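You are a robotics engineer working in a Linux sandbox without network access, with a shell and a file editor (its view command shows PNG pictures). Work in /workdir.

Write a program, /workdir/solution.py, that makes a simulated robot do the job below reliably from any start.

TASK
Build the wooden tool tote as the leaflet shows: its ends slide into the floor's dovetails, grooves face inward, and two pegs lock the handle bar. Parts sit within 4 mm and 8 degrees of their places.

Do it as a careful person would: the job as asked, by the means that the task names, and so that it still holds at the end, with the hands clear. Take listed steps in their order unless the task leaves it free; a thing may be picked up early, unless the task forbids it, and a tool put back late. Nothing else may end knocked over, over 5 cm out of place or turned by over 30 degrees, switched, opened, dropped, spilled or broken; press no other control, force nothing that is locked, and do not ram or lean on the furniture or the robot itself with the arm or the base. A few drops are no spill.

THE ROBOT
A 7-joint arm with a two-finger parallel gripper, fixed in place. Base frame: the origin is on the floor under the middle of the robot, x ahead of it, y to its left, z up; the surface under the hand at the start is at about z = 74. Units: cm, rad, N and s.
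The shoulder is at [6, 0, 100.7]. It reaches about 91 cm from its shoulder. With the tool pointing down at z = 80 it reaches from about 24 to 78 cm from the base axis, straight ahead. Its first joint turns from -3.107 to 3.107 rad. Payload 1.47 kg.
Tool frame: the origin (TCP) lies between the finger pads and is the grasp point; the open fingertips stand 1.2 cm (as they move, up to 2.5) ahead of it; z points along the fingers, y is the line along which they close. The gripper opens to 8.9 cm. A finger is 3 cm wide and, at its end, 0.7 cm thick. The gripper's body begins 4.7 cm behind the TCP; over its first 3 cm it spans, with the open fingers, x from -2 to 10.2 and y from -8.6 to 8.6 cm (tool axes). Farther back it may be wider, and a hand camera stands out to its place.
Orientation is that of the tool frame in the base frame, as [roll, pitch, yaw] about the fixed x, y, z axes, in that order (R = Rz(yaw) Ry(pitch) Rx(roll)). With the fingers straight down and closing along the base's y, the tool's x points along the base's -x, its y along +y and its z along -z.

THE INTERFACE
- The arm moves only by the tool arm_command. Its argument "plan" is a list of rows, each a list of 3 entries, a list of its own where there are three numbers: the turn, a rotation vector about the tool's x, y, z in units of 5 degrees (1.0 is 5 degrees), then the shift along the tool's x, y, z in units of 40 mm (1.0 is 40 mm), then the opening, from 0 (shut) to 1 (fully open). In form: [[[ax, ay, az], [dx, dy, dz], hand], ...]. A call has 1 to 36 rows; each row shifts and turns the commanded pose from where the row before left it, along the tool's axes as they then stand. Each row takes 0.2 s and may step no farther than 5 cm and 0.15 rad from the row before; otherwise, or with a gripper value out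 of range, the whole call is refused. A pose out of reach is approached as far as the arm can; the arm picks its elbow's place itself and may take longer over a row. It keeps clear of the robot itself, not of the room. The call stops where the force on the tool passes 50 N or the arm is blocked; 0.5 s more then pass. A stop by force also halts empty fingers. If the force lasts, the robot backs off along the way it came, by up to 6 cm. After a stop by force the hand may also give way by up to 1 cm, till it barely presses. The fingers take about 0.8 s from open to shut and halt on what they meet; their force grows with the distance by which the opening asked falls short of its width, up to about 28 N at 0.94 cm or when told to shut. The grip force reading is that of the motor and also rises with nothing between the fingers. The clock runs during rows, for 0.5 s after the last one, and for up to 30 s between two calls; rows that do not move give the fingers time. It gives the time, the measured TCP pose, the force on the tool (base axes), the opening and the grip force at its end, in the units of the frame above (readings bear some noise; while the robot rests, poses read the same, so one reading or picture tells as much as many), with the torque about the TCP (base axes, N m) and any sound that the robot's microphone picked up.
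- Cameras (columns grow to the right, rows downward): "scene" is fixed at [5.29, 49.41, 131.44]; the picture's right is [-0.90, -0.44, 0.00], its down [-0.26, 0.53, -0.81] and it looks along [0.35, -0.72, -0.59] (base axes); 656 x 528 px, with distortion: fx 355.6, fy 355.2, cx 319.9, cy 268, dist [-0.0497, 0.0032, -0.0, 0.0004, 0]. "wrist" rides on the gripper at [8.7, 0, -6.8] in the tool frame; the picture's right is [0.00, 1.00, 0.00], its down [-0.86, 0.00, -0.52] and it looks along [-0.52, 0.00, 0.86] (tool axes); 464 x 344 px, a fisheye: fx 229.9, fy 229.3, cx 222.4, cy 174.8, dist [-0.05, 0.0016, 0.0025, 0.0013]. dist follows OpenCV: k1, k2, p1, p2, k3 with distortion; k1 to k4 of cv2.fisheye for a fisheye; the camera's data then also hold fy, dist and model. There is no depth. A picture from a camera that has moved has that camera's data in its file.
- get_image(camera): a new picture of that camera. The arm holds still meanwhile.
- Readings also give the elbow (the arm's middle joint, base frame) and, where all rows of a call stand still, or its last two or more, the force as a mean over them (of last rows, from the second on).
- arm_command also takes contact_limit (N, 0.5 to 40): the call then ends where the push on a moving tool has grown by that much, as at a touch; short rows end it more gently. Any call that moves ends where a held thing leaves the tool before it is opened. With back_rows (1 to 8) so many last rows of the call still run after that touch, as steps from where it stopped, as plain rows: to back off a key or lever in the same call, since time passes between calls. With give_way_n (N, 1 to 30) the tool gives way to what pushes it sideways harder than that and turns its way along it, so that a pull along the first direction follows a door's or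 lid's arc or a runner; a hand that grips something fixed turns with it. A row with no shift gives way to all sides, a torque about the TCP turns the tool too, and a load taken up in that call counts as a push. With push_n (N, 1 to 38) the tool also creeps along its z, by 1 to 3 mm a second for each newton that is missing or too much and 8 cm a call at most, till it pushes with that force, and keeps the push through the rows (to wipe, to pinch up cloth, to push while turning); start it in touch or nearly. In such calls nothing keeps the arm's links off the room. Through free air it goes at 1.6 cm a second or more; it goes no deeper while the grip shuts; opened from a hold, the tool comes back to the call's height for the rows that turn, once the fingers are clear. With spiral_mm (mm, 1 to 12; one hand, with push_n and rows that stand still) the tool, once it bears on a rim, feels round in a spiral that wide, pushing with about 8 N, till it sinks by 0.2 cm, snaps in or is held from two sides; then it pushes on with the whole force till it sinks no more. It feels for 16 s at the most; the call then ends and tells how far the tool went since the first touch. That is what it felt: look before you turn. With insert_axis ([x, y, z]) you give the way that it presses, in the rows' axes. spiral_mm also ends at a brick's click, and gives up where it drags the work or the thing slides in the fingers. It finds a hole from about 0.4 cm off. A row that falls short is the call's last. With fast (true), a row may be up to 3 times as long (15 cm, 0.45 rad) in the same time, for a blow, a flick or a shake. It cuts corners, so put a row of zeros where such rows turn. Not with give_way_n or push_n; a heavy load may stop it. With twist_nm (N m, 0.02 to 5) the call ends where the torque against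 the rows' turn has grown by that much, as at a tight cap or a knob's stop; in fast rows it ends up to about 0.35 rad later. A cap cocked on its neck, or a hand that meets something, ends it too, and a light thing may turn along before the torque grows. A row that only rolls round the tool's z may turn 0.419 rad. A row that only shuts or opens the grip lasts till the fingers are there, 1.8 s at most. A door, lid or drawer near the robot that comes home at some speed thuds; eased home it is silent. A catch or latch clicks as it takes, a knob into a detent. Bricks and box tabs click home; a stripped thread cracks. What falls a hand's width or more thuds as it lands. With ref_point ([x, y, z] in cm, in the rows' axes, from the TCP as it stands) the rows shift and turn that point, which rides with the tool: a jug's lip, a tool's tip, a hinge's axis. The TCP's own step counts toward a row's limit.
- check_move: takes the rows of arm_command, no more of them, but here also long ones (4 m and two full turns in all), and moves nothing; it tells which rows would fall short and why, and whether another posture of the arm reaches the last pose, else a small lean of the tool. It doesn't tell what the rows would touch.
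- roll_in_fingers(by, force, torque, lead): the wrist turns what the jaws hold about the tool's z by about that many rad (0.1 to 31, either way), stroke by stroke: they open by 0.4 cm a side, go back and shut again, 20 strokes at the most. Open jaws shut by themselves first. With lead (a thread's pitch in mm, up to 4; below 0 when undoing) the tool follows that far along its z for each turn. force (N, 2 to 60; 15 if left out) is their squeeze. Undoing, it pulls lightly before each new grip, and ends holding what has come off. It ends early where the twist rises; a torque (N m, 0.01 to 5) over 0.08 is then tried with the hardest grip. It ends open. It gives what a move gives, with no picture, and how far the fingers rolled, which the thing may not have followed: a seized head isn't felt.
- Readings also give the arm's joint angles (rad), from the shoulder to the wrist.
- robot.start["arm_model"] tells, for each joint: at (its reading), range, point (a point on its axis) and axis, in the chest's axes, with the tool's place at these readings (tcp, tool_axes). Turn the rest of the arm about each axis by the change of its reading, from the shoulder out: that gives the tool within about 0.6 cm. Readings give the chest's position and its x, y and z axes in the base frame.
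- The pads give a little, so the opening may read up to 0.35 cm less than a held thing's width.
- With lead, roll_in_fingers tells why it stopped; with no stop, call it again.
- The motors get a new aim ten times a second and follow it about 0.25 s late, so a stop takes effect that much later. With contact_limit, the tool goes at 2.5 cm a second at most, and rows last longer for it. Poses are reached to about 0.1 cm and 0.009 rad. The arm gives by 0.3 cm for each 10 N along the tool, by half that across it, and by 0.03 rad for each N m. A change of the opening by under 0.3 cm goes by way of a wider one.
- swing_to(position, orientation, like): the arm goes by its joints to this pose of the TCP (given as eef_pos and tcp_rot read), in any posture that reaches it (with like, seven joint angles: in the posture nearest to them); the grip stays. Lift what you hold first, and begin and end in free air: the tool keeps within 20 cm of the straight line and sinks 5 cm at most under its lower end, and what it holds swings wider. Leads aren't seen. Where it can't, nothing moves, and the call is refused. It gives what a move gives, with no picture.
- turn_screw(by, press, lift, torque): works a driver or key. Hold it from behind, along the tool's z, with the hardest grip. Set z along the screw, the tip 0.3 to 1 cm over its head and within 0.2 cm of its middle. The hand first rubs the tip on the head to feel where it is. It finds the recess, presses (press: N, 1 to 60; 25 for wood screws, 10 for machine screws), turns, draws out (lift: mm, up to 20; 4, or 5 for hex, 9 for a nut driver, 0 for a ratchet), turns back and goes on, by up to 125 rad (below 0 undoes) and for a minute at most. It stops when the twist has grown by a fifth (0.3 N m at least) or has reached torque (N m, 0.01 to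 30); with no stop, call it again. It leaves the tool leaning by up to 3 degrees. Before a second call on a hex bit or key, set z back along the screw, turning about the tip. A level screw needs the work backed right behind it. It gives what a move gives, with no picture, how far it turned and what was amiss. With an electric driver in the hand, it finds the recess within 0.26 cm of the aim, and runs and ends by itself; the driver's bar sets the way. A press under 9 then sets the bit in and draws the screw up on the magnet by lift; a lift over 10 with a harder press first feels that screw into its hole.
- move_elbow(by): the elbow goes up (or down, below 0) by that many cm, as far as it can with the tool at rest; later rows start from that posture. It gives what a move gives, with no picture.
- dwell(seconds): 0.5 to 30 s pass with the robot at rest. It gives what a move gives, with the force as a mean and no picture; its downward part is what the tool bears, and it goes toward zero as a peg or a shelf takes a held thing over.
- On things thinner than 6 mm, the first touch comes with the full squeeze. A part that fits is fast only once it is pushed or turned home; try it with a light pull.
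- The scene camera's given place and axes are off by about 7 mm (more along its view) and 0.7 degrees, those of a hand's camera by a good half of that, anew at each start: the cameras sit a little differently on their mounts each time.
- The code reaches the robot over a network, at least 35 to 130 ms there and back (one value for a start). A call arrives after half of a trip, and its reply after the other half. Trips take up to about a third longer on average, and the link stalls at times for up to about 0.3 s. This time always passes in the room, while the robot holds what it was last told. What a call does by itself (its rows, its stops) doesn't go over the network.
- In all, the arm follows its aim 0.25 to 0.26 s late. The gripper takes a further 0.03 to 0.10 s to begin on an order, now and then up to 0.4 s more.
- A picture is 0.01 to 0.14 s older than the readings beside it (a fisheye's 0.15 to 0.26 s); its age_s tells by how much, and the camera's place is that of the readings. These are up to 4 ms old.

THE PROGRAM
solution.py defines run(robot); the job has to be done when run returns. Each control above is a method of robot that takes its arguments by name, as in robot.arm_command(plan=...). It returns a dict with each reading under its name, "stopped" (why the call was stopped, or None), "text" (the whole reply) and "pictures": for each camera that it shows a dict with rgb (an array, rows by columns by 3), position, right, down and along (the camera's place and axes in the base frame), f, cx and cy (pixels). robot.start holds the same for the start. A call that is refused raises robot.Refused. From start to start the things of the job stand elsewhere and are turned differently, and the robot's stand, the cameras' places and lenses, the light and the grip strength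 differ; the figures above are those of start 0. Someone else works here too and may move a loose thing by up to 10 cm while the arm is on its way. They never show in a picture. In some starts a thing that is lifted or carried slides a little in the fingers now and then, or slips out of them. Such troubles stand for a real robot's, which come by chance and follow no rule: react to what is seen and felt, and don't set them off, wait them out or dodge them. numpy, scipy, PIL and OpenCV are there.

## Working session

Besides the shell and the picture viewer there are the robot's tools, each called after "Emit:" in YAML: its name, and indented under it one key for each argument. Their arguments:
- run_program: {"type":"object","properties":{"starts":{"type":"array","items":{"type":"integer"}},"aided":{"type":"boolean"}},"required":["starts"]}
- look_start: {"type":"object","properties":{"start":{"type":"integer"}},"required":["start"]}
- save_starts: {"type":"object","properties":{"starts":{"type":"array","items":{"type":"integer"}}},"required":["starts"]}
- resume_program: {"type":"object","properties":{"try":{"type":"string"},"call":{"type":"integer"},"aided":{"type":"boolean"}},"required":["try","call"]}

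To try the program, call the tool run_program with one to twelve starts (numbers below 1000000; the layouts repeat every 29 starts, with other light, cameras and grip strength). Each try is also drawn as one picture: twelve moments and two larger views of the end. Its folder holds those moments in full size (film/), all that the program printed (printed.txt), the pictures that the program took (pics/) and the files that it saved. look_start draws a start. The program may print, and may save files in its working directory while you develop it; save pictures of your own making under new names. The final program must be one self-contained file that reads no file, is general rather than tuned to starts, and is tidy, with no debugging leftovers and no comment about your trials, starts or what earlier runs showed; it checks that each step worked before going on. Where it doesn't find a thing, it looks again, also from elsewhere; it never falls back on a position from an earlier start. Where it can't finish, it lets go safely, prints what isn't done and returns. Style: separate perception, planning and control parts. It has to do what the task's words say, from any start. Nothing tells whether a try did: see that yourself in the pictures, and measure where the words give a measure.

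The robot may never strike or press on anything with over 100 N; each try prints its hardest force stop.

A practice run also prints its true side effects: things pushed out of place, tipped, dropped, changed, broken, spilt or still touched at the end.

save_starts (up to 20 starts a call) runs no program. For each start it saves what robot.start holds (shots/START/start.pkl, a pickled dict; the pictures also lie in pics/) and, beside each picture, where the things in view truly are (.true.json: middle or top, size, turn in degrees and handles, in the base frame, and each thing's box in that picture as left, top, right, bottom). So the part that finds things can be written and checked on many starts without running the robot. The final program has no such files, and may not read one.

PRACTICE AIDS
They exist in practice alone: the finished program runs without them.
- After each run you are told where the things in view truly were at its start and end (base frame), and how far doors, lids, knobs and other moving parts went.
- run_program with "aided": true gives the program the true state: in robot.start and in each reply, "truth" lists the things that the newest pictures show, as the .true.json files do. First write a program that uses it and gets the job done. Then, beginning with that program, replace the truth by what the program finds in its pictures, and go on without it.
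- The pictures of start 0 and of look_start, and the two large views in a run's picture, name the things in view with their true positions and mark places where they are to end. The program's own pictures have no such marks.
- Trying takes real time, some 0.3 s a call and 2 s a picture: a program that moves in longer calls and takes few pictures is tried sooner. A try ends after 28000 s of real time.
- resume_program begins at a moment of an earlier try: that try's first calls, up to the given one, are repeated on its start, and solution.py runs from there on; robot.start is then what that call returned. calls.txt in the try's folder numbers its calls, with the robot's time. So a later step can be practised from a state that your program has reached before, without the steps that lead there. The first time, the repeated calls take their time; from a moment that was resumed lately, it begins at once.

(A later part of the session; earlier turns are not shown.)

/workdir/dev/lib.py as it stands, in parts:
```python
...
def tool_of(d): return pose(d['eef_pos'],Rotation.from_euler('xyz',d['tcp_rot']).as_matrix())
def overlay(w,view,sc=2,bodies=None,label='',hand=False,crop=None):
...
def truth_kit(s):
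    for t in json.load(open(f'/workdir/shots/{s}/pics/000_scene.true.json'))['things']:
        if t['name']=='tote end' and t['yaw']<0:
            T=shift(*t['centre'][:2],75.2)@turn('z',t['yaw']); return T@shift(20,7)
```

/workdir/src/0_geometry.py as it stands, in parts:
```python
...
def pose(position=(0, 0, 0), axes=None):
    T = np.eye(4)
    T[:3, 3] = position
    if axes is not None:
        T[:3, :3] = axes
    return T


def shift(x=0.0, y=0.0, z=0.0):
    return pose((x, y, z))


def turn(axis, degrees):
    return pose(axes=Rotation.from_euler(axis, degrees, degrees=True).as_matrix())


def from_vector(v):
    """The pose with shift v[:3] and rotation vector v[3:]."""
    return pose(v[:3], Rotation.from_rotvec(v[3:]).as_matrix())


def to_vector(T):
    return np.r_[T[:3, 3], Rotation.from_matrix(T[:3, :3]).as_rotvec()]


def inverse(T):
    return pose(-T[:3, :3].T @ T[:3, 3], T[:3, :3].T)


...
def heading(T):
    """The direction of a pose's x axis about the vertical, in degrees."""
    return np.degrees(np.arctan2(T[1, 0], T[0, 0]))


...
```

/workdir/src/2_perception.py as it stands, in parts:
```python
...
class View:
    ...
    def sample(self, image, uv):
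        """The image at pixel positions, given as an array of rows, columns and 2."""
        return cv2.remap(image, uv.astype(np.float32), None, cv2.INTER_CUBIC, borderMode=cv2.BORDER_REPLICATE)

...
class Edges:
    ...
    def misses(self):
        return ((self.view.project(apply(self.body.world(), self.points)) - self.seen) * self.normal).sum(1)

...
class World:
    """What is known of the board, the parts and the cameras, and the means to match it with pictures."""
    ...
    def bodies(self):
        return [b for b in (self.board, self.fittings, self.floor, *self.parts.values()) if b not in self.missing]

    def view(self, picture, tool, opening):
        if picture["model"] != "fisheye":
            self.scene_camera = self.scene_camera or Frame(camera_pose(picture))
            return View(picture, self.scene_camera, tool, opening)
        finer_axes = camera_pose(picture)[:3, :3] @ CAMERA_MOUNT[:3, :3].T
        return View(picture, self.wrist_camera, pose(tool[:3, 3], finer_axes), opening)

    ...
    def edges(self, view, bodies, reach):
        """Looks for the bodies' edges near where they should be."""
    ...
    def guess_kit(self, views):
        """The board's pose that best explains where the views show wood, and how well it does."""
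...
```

```bash
cd /workdir/dev && cat > t_fit.py <<'E'
from lib import *
ims=[]
for s in range(29):
    d=pickle.load(open(f'../shots/{s}/start.pkl','rb')); w=World()
    v=w.view(d['pictures']['scene'],tool_of(d),d['width']); t0=time.time()
    sc,w.kit.T=w.guess_kit([v])
    sup=w.fit([v],{w.kit:[2,2,1,.015,.015,.04]},reaches=(10,6,3,2))
    print(s,round(sc,2),to_vector(inverse(truth_kit(s))@w.kit.T),round(time.time()-t0,1),np.array([round(x,2) for x in sup.values()]))
    if s in (0,12,19,26): ims.append(overlay(w,v,1.5,label=str(s)))
cv2.imwrite('sheet.png',np.vstack([np.hstack(ims[:2]),np.hstack(ims[2:])]))
E
python3 t_fit.py
```

```text
0 0.8 [-1.234 -0.997  0.167 -0.004  0.004 -0.005] 0.8 [0.94 0.92 0.94 0.91 0.92 0.88 0.85 0.92 0.95 0.95 0.96 0.53 0.54]
1 0.81 [-0.632 -0.472 -1.117 -0.001  0.011 -0.007] 0.9 [0.98 0.94 0.97 0.91 0.9  0.92 0.88 0.91 0.7  0.88 0.9  0.81 0.82]
2 0.84 [ 0.152  0.853 -0.41   0.002 -0.001  0.002] 0.9 [0.98 0.93 0.93 0.88 0.93 0.92 0.8  0.94 0.94 0.94 0.86 0.79 0.77]
3 0.85 [-0.552  0.065  0.808  0.009 -0.002 -0.004] 0.9 [0.99 0.91 0.95 0.92 0.91 0.88 0.92 0.91 0.92 0.93 0.96 0.72 0.68]
4 0.85 [ 0.557 -0.812 -0.305 -0.006  0.002  0.004] 0.9 [0.98 0.94 0.91 0.86 0.89 0.93 0.93 0.94 0.94 0.92 0.96 0.76 0.76]
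5 0.85 [ 0.173  0.625  1.286 -0.003  0.001 -0.01 ] 0.9 [0.95 0.93 0.93 0.87 0.87 0.94 0.96 0.8  0.9  0.9  0.85 0.73 0.72]
6 0.84 [-1.218  0.943 -0.422  0.01   0.013  0.007] 0.8 [0.88 0.9  0.95 0.87 0.91 0.91 0.92 0.91 0.89 0.9  0.94 0.71 0.63]
7 0.82 [ 0.385 -0.49  -1.026 -0.007 -0.01   0.   ] 0.9 [0.99 0.96 0.95 0.91 0.93 0.96 0.95 0.95 0.95 0.93 0.98 0.81 0.83]
8 0.83 [ 0.215  0.6   -0.265  0.011 -0.007 -0.   ] 0.9 [0.97 0.92 0.97 0.93 0.94 0.92 0.94 0.93 0.92 0.94 0.95 0.77 0.79]
9 0.84 [ 0.185 -0.446 -0.032 -0.005 -0.002 -0.002] 0.9 [0.99 0.92 0.92 0.9  0.9  0.95 0.92 0.87 0.93 0.91 0.88 0.77 0.73]
10 0.85 [-0.333  0.441  0.375  0.004  0.009  0.006] 0.9 [0.99 0.95 0.95 0.91 0.91 0.95 0.93 0.93 0.93 0.92 0.89 0.84 0.87]
11 0.83 [ 0.759 -0.168  0.31  -0.001 -0.006 -0.001] 0.9 [0.99 0.95 0.96 0.94 0.9  0.96 0.96 0.93 0.94 0.93 0.93 0.79 0.84]
12 0.81 [ 0.12  -0.699 -0.304 -0.007 -0.008 -0.005] 0.9 [0.91 0.92 0.93 0.9  0.89 0.93 0.93 0.92 0.93 0.91 0.03 0.73 0.73]
13 0.83 [ 0.387  0.425  0.426  0.004 -0.008 -0.008] 0.8 [0.98 0.91 0.93 0.79 0.89 0.94 0.89 0.82 0.93 0.93 0.85 0.8  0.73]
14 0.82 [ 0.361 -0.639  0.19  -0.002  0.002  0.016] 0.8 [0.98 0.96 0.95 0.9  0.91 0.93 0.93 0.93 0.94 0.92 0.95 0.77 0.78]
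15 0.81 [ 0.1    1.126 -0.902 -0.007 -0.004  0.01 ] 0.8 [0.92 0.88 0.94 0.88 0.87 0.91 0.93 0.89 0.9  0.92 0.94 0.69 0.57]
16 0.78 [-0.434 -0.101  0.141  0.005  0.011 -0.012] 0.8 [0.94 0.93 0.95 0.94 0.92 0.91 0.9  0.9  0.91 0.93 0.57 0.75 0.67]
17 0.83 [0.288 1.164 0.474 0.002 0.004 0.002] 0.8 [0.9  0.93 0.91 0.9  0.9  0.93 0.94 0.94 0.94 0.92 0.86 0.77 0.69]
18 0.78 [ 0.865  0.463 -0.222  0.006 -0.005  0.002] 0.7 [0.98 0.93 0.96 0.93 0.93 0.83 0.82 0.94 0.94 0.95 0.87 0.68 0.75]
19 0.86 [ 0.572  0.344  0.106 -0.001  0.006 -0.   ] 0.7 [0.79 0.94 0.94 0.86 0.9  0.94 0.95 0.82 0.91 0.94 0.1  0.8  0.78]
20 0.82 [ 0.805  0.27   0.349  0.003 -0.008  0.009] 0.8 [0.96 0.94 0.96 0.86 0.91 0.95 0.94 0.91 0.93 0.93 0.03 0.83 0.83]
21 0.81 [-0.582 -0.407  0.225 -0.001  0.001  0.002] 0.8 [0.99 0.91 0.96 0.94 0.91 0.94 0.88 0.87 0.9  0.9  0.92 0.72 0.69]
22 0.84 [-0.111 -1.014 -0.614 -0.002  0.009 -0.011] 0.8 [0.98 0.93 0.92 0.87 0.9  0.94 0.94 0.91 0.94 0.93 0.95 0.75 0.75]
23 0.87 [ 0.218 -0.541  0.645 -0.004  0.001 -0.001] 0.8 [0.86 0.95 0.95 0.87 0.9  0.95 0.95 0.95 0.95 0.94 0.97 0.79 0.81]
24 0.81 [-0.389 -0.91   0.867 -0.007  0.002 -0.008] 0.8 [0.99 0.96 0.96 0.93 0.92 0.93 0.95 0.94 0.95 0.93 0.98 0.78 0.82]
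25 0.78 [-0.636  0.089 -0.743 -0.007  0.008 -0.004] 0.8 [0.98 0.94 0.94 0.86 0.84 0.89 0.91 0.93 0.9  0.94 0.87 0.79 0.77]
26 0.78 [ 1.121 -1.241  0.471 -0.008 -0.016  0.001] 0.8 [0.92 0.91 0.94 0.95 0.93 0.89 0.89 0.87 0.92 0.93 0.92 0.56 0.5 ]
27 0.76 [ 0.055  0.431  0.222  0.003 -0.006 -0.009] 0.8 [0.99 0.93 0.98 0.95 0.95 0.95 0.87 0.93 0.91 0.92 0.9  0.74 0.71]
28 0.83 [ 0.107 -0.083 -0.338 -0.018 -0.005 -0.002] 0.8 [0.97 0.96 0.95 0.93 0.92 0.94 0.95 0.94 0.95 0.93 0.94 0.81 0.84]
```

View /workdir/dev/sheet.png

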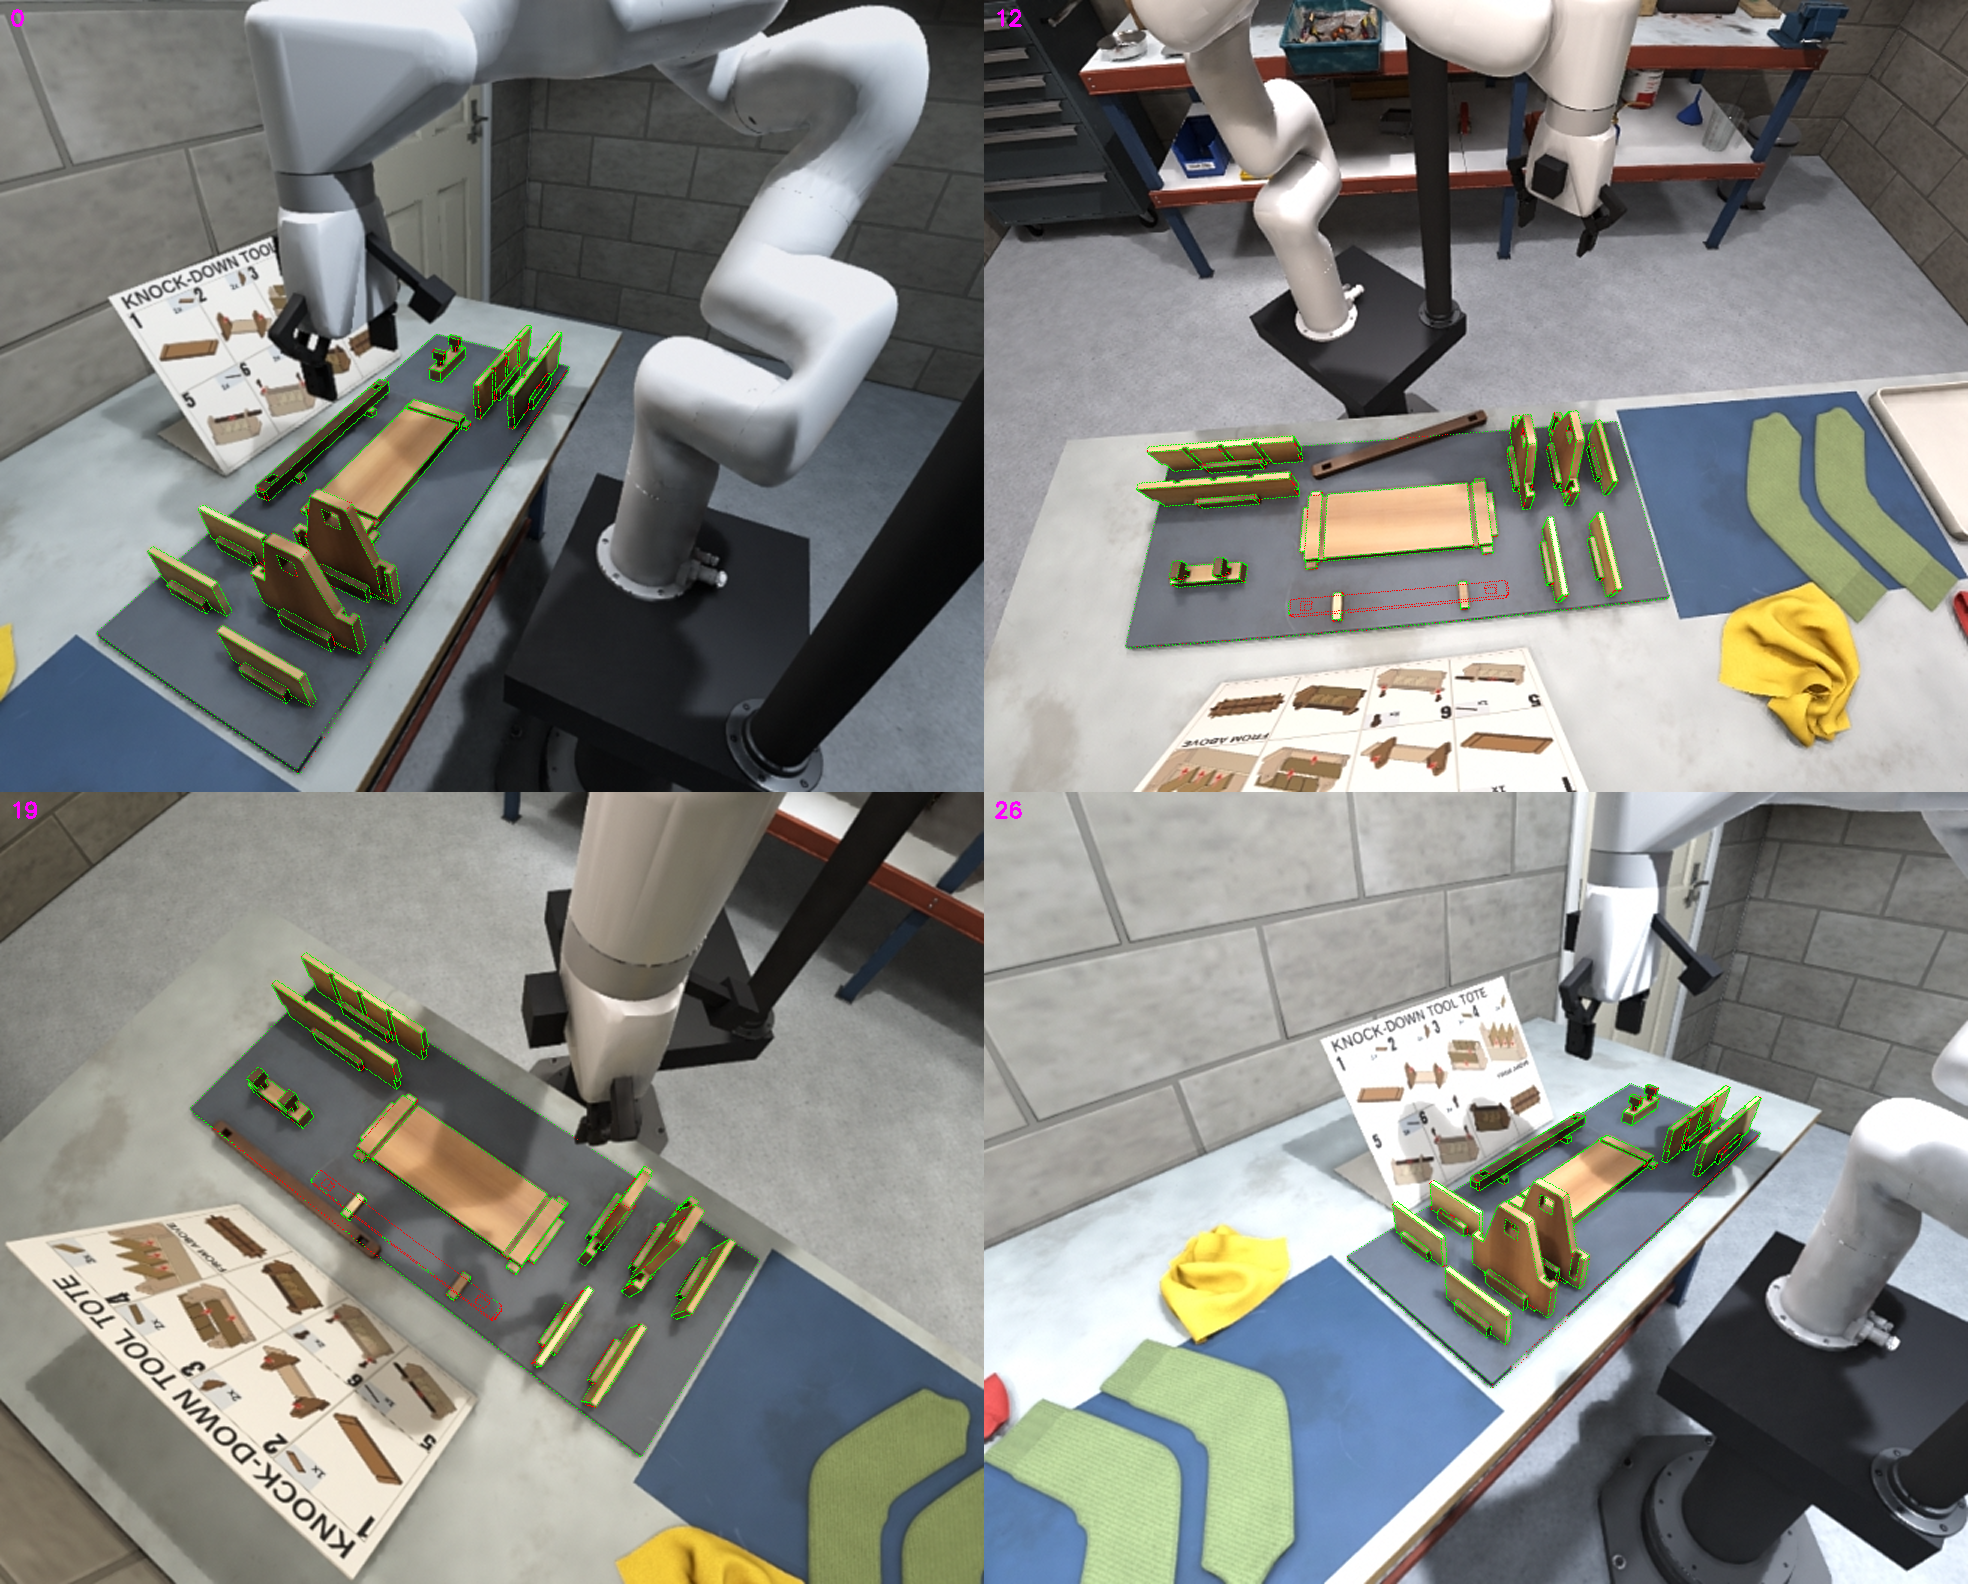

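```bash
cd /workdir/dev && cat > t_cal.py <<'E'
from lib import *
S=pickle.load(open('../runs/008_start0/shots1.pkl','rb'))
K0=shift(44.5,0,75.2)@turn('z',-90)
for i,s in enumerate(S):
    T=inverse(K0)@pose(s['p'],s['R']); print(i,T[:3,3],round(heading(T)),T[:3,2], s.keys() if i==0 else '')
def cal(idx):
    w=World(); w.kit.T=K0@from_vector([1,-.8,.3,0,0,.01])
    V=[w.view(S[i]['pic'],pose(S[i]['p'],S[i]['R']),8.88) for i in idx]
    t0=time.time()
    exp={w.wrist_camera:CAMERA_MOUNT,w.kit:w.kit.T}
    free={w.kit:[2,2,1,.003,.003,.04],w.wrist_camera:[.5,.5,.5,.01,.01,.01]}
    w.fit(V[:1],free,reaches=(14,8,4),expected=exp)
    sup=w.fit(V,free,reaches=(8,4,3,2),expected=exp)
    print(idx,to_vector(inverse(K0)@w.kit.T),to_vector(inverse(CAMERA_MOUNT)@w.wrist_camera.T),round(time.time()-t0,1))
    print('   ',np.array([round(x,2) for x in sup.values()]))
    return w,V
w,V=cal(list(range(36)))
cv2.imwrite('sheet.png',np.vstack([np.hstack([overlay(w,V[i],2,label=str(i),hand=True) for i in r]) for r in ((0,8),(20,30))]))
cal(list(range(0,36,5)));cal(list(range(1,36,5)));cal(list(range(2,36,5)));cal(list(range(3,36,9)))
E
python3 t_cal.py
```

```text
0 [-0.2   0.06 24.92] 90 [ 0.004 -0.    -1.   ] dict_keys(['pic', 'p', 'R', 'cp', 'cR', 'q'])
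1 [-19.96  -0.25  25.01] 90 [ 0.004 -0.    -1.   ] 
2 [22.03 -0.03 25.1 ] 90 [ 0.002  0.002 -1.   ] 
3 [11.62 -2.85  4.98] 90 [ 0.002  0.002 -1.   ] 
4 [11.5   3.04  4.89] 90 [ 0.002  0.002 -1.   ] 
5 [11.65 -3.69  5.01] 91 [ 0.001  0.424 -0.906] 
6 [-11.61   2.86   4.88] 90 [-0.002  0.004 -1.   ] 
7 [-11.56  -2.96   4.98] 90 [ 0.002 -0.002 -1.   ] 
8 [7.93 0.13 5.18] 0 [-0.002 -0.002 -1.   ] 
9 [-8.16 -0.15  5.08] 0 [-0.002 -0.002 -1.   ] 
10 [27.04 -8.31 11.08] 90 [-0.001 -0.    -1.   ] 
11 [ 27.08 -10.13  11.95] 90 [ 0.001  0.421 -0.907] 
12 [27.13 -1.17  4.99] 90 [-0.002 -0.42  -0.908] 
13 [17.16 -0.23  5.71] 90 [ 0.002 -0.258 -0.966] 
14 [36.04 -8.96 11.91] 0 [-0.     0.004 -1.   ] 
15 [16.97 -9.1  11.96] 180 [-0.002  0.002 -1.   ] 
16 [28.13  5.81  8.98] 90 [ 0.     0.344 -0.939] 
17 [25.01  5.87  7.96] -180 [-0.004 -0.001 -1.   ] 
18 [18.94  5.96  5.02] 180 [ 0.34   0.002 -0.94 ] 
19 [28.03  1.1   4.03] 90 [-0.001 -0.34  -0.94 ] 
20 [-23.35  -7.06  19.12] 90 [ 0.     0.346 -0.938] 
21 [-23.37  -3.05  17.98] 90 [ 0.002  0.005 -1.   ] 
22 [-23.25   1.73  10.1 ] 90 [ 0.003 -0.17  -0.985] 
23 [-13.81  -7.1    8.14] 0 [-0.257  0.004 -0.966] 
24 [-13.84  -7.07  15.14] 0 [-0.339  0.003 -0.941] 
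25 [-19.78  -7.06  18.05] 0 [ 0.003  0.002 -1.   ] 
26 [-25.84  -6.94  18.09] 180 [-0.002  0.006 -1.   ] 
27 [-23.24  -0.01   8.97] 90 [-0.004 -0.34  -0.94 ] 
28 [-19.99   2.9   10.23] 90 [ 0.003  0.177 -0.984] 
29 [-13.95  -6.85   5.04] 0 [-0.421 -0.    -0.907] 
30 [-32.55  -7.04  12.09] 180 [ 0.342  0.002 -0.94 ] 
31 [-20.86  -7.    17.06] 0 [ 0.261  0.002 -0.965] 
32 [-25.88   8.16  10.22] 90 [-0.002  0.004 -1.   ] 
33 [-12.72  11.87   7.99] 90 [-0.004  0.004 -1.   ] 
34 [13.09 11.59  8.2 ] 90 [-0.001  0.    -1.   ] 
35 [13.14 11.74  7.07] 0 [-0.     0.001 -1.   ] 
[0, 1, 2, 3, 4, 5, 6, 7, 8, 9, 10, 11, 12, 13, 14, 15, 16, 17, 18, 19, 20, 21, 22, 23, 24, 25, 26, 27, 28, 29, 30, 31, 32, 33, 34, 35] [-0.027 -0.025 -0.007  0.    -0.     0.   ] [-0.548 -0.003 -0.038 -0.007  0.002  0.004] 5.6
    [0.91 0.93 0.98 0.68 0.92 0.86 0.93 0.92 0.96 0.94 0.89 0.77 0.8 ]
[0, 5, 10, 15, 20, 25, 30, 35] [-0.02  -0.026 -0.014 -0.001 -0.     0.   ] [-0.527  0.002 -0.025 -0.007  0.001  0.004] 1.6
    [0.94 0.93 0.97 0.71 0.93 0.89 0.92 0.94 0.94 0.89 0.94 0.87 0.79]
[1, 6, 11, 16, 21, 26, 31] [-0.026 -0.052  0.072  0.    -0.    -0.001] [-0.522  0.066 -0.112 -0.006  0.001  0.005] 1.4
    [0.99 0.95 0.97 0.75 0.91 0.92 0.93 0.92 0.98 0.97 0.88 0.83 0.87]
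[2, 7, 12, 17, 22, 27, 32] [-0.033 -0.019 -0.031 -0.001 -0.    -0.   ] [-0.56  -0.032 -0.037 -0.008  0.002  0.004] 1.3
    [0.98 0.91 0.98 0.73 0.98 0.95 0.92 0.81 0.76 0.77 0.95 0.94 0.9 ]
[3, 12, 21, 30] [ 0.818  0.803 -1.212 -0.005  0.004 -0.   ] [ 0.324 -0.362  0.292  0.061 -0.001  0.004] 0.7
    [0.2  0.48 0.65 0.43 0.49 0.12 0.15 0.53 0.43 0.54 0.2  0.41 0.39]
```

View /workdir/dev/sheet.png

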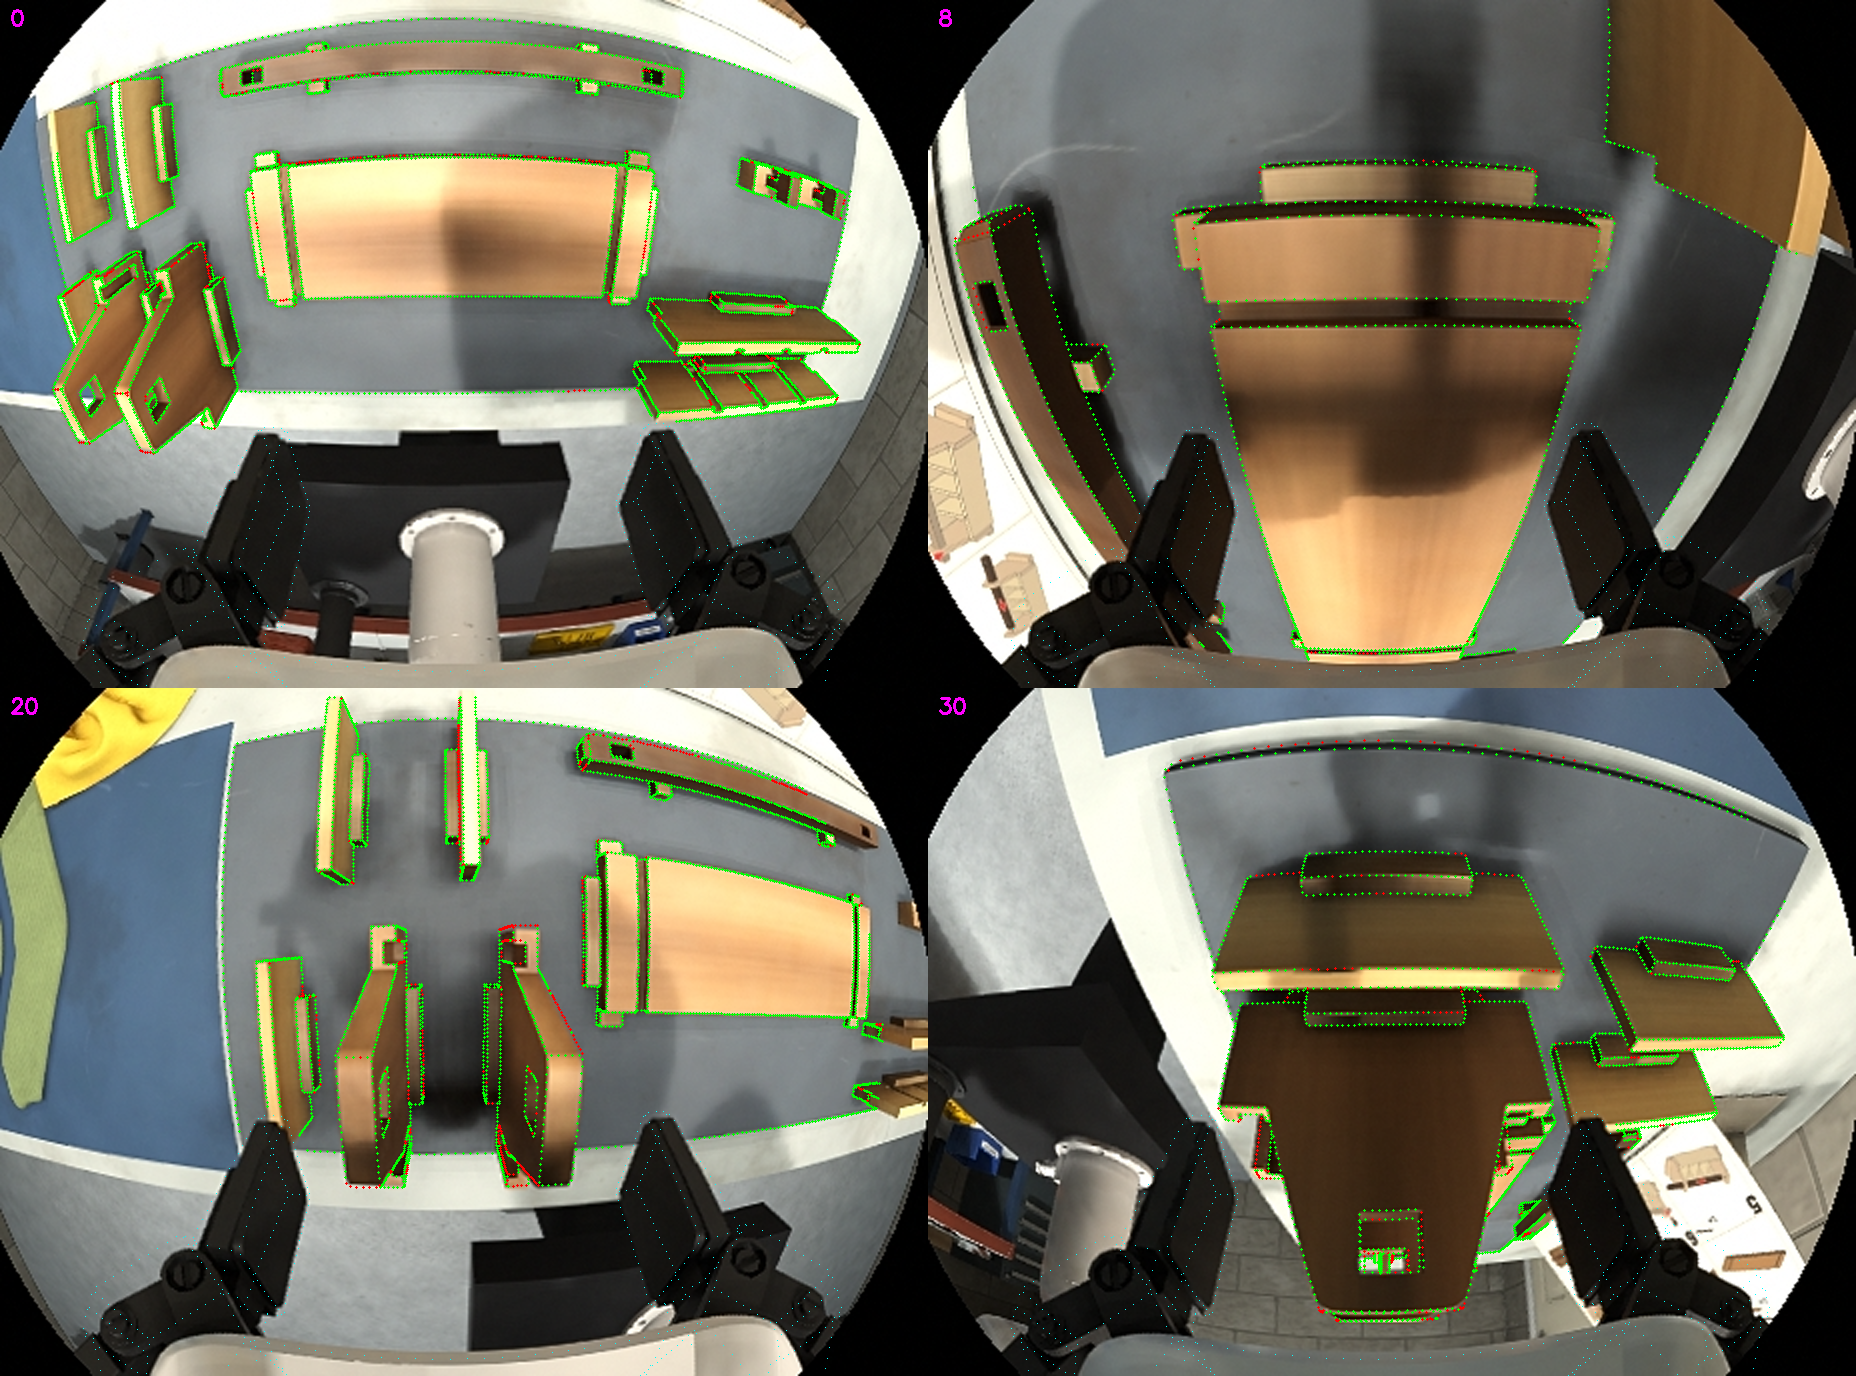

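```bash
cd /workdir/dev && cat > t_bias.py <<'E'
from lib import *
S=pickle.load(open('../runs/008_start0/shots1.pkl','rb'))
K0=shift(44.5,0,75.2)@turn('z',-90)
def stats(w,V):
    M=[];C=[];W=[]
    for v in V:
        for e in w.edges(v,w.bodies(),2):
            ok=e.found&(e.weight>0.3)&(abs(e.misses())<1.2)
            a=v.sample(v.rgb,(e.seen+2*e.normal)[:,None]).mean(2)[:,0]; b=v.sample(v.rgb,(e.seen-2*e.normal)[:,None]).mean(2)[:,0]
            M.append(e.misses()[ok]); C.append(((a-b)/(a+b+8))[ok])
    M=np.concatenate(M);C=np.concatenate(C)
    return 'slope %.3f rms %.3f'%((M@C)/(C@C),M.std())
for g in (0.5,0.75,1,1.5,2.2):
    w=World(); w.kit.T=K0.copy(); w.wrist_camera.T=CAMERA_MOUNT@from_vector([-0.548,-0.003,-0.038,-0.007,0.002,0.004])
    V=[w.view(S[i]['pic'],pose(S[i]['p'],S[i]['R']),8.88) for i in range(0,36,2)]
    for v in V: v.tone=(128/g*((v.rgb+4)/128)**g).astype(np.float32)
    free={w.kit:[2,2,1,.003,.003,.04],w.wrist_camera:[.5,.5,.5,.01,.01,.01]}
    free.update({p:[.2,.2,.02,.005,.005,.02] for p in w.parts.values()})
    w.fit(V,free,reaches=(3,2,2))
    out=[stats(w,V)]
    for s in range(0,29,4):
        d=pickle.load(open(f'../shots/{s}/start.pkl','rb')); w=World()
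        v=w.view(d['pictures']['scene'],tool_of(d),d['width']); v.tone=(128/g*((v.rgb+4)/128)**g).astype(np.float32)
        w.kit.T=truth_kit(s); w.fit([v],{w.kit:[2,2,1,.015,.015,.04]},reaches=(12,8,6,3,2,2)); out.append(stats(w,[v]))
    print(g,*out,sep=' | ')
E
python3 t_bias.py
```

```text
0.5 | slope 0.302 rms 0.411 | slope 0.720 rms 0.397 | slope -0.631 rms 0.315 | slope 0.171 rms 0.332 | slope 0.064 rms 0.231 | slope 0.936 rms 0.400 | slope -0.202 rms 0.245 | slope 0.141 rms 0.174 | slope -0.038 rms 0.323
0.75 | slope 0.209 rms 0.400 | slope 0.606 rms 0.374 | slope -0.701 rms 0.328 | slope 0.083 rms 0.328 | slope -0.016 rms 0.222 | slope 0.885 rms 0.380 | slope -0.250 rms 0.249 | slope 0.095 rms 0.174 | slope -0.105 rms 0.325
1 | slope 0.121 rms 0.393 | slope 0.496 rms 0.359 | slope -0.770 rms 0.342 | slope -0.010 rms 0.323 | slope -0.067 rms 0.238 | slope 0.782 rms 0.334 | slope -0.315 rms 0.259 | slope 0.053 rms 0.175 | slope -0.176 rms 0.326
1.5 | slope -0.039 rms 0.389 | slope 0.327 rms 0.326 | slope -0.901 rms 0.369 | slope -0.190 rms 0.319 | slope -0.201 rms 0.240 | slope 0.614 rms 0.286 | slope -0.433 rms 0.269 | slope -0.041 rms 0.163 | slope -0.306 rms 0.335
2.2 | slope -0.206 rms 0.400 | slope 0.061 rms 0.309 | slope -1.015 rms 0.383 | slope -0.413 rms 0.337 | slope -0.281 rms 0.256 | slope 0.425 rms 0.248 | slope -0.573 rms 0.274 | slope -0.122 rms 0.175 | slope -0.452 rms 0.362
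```

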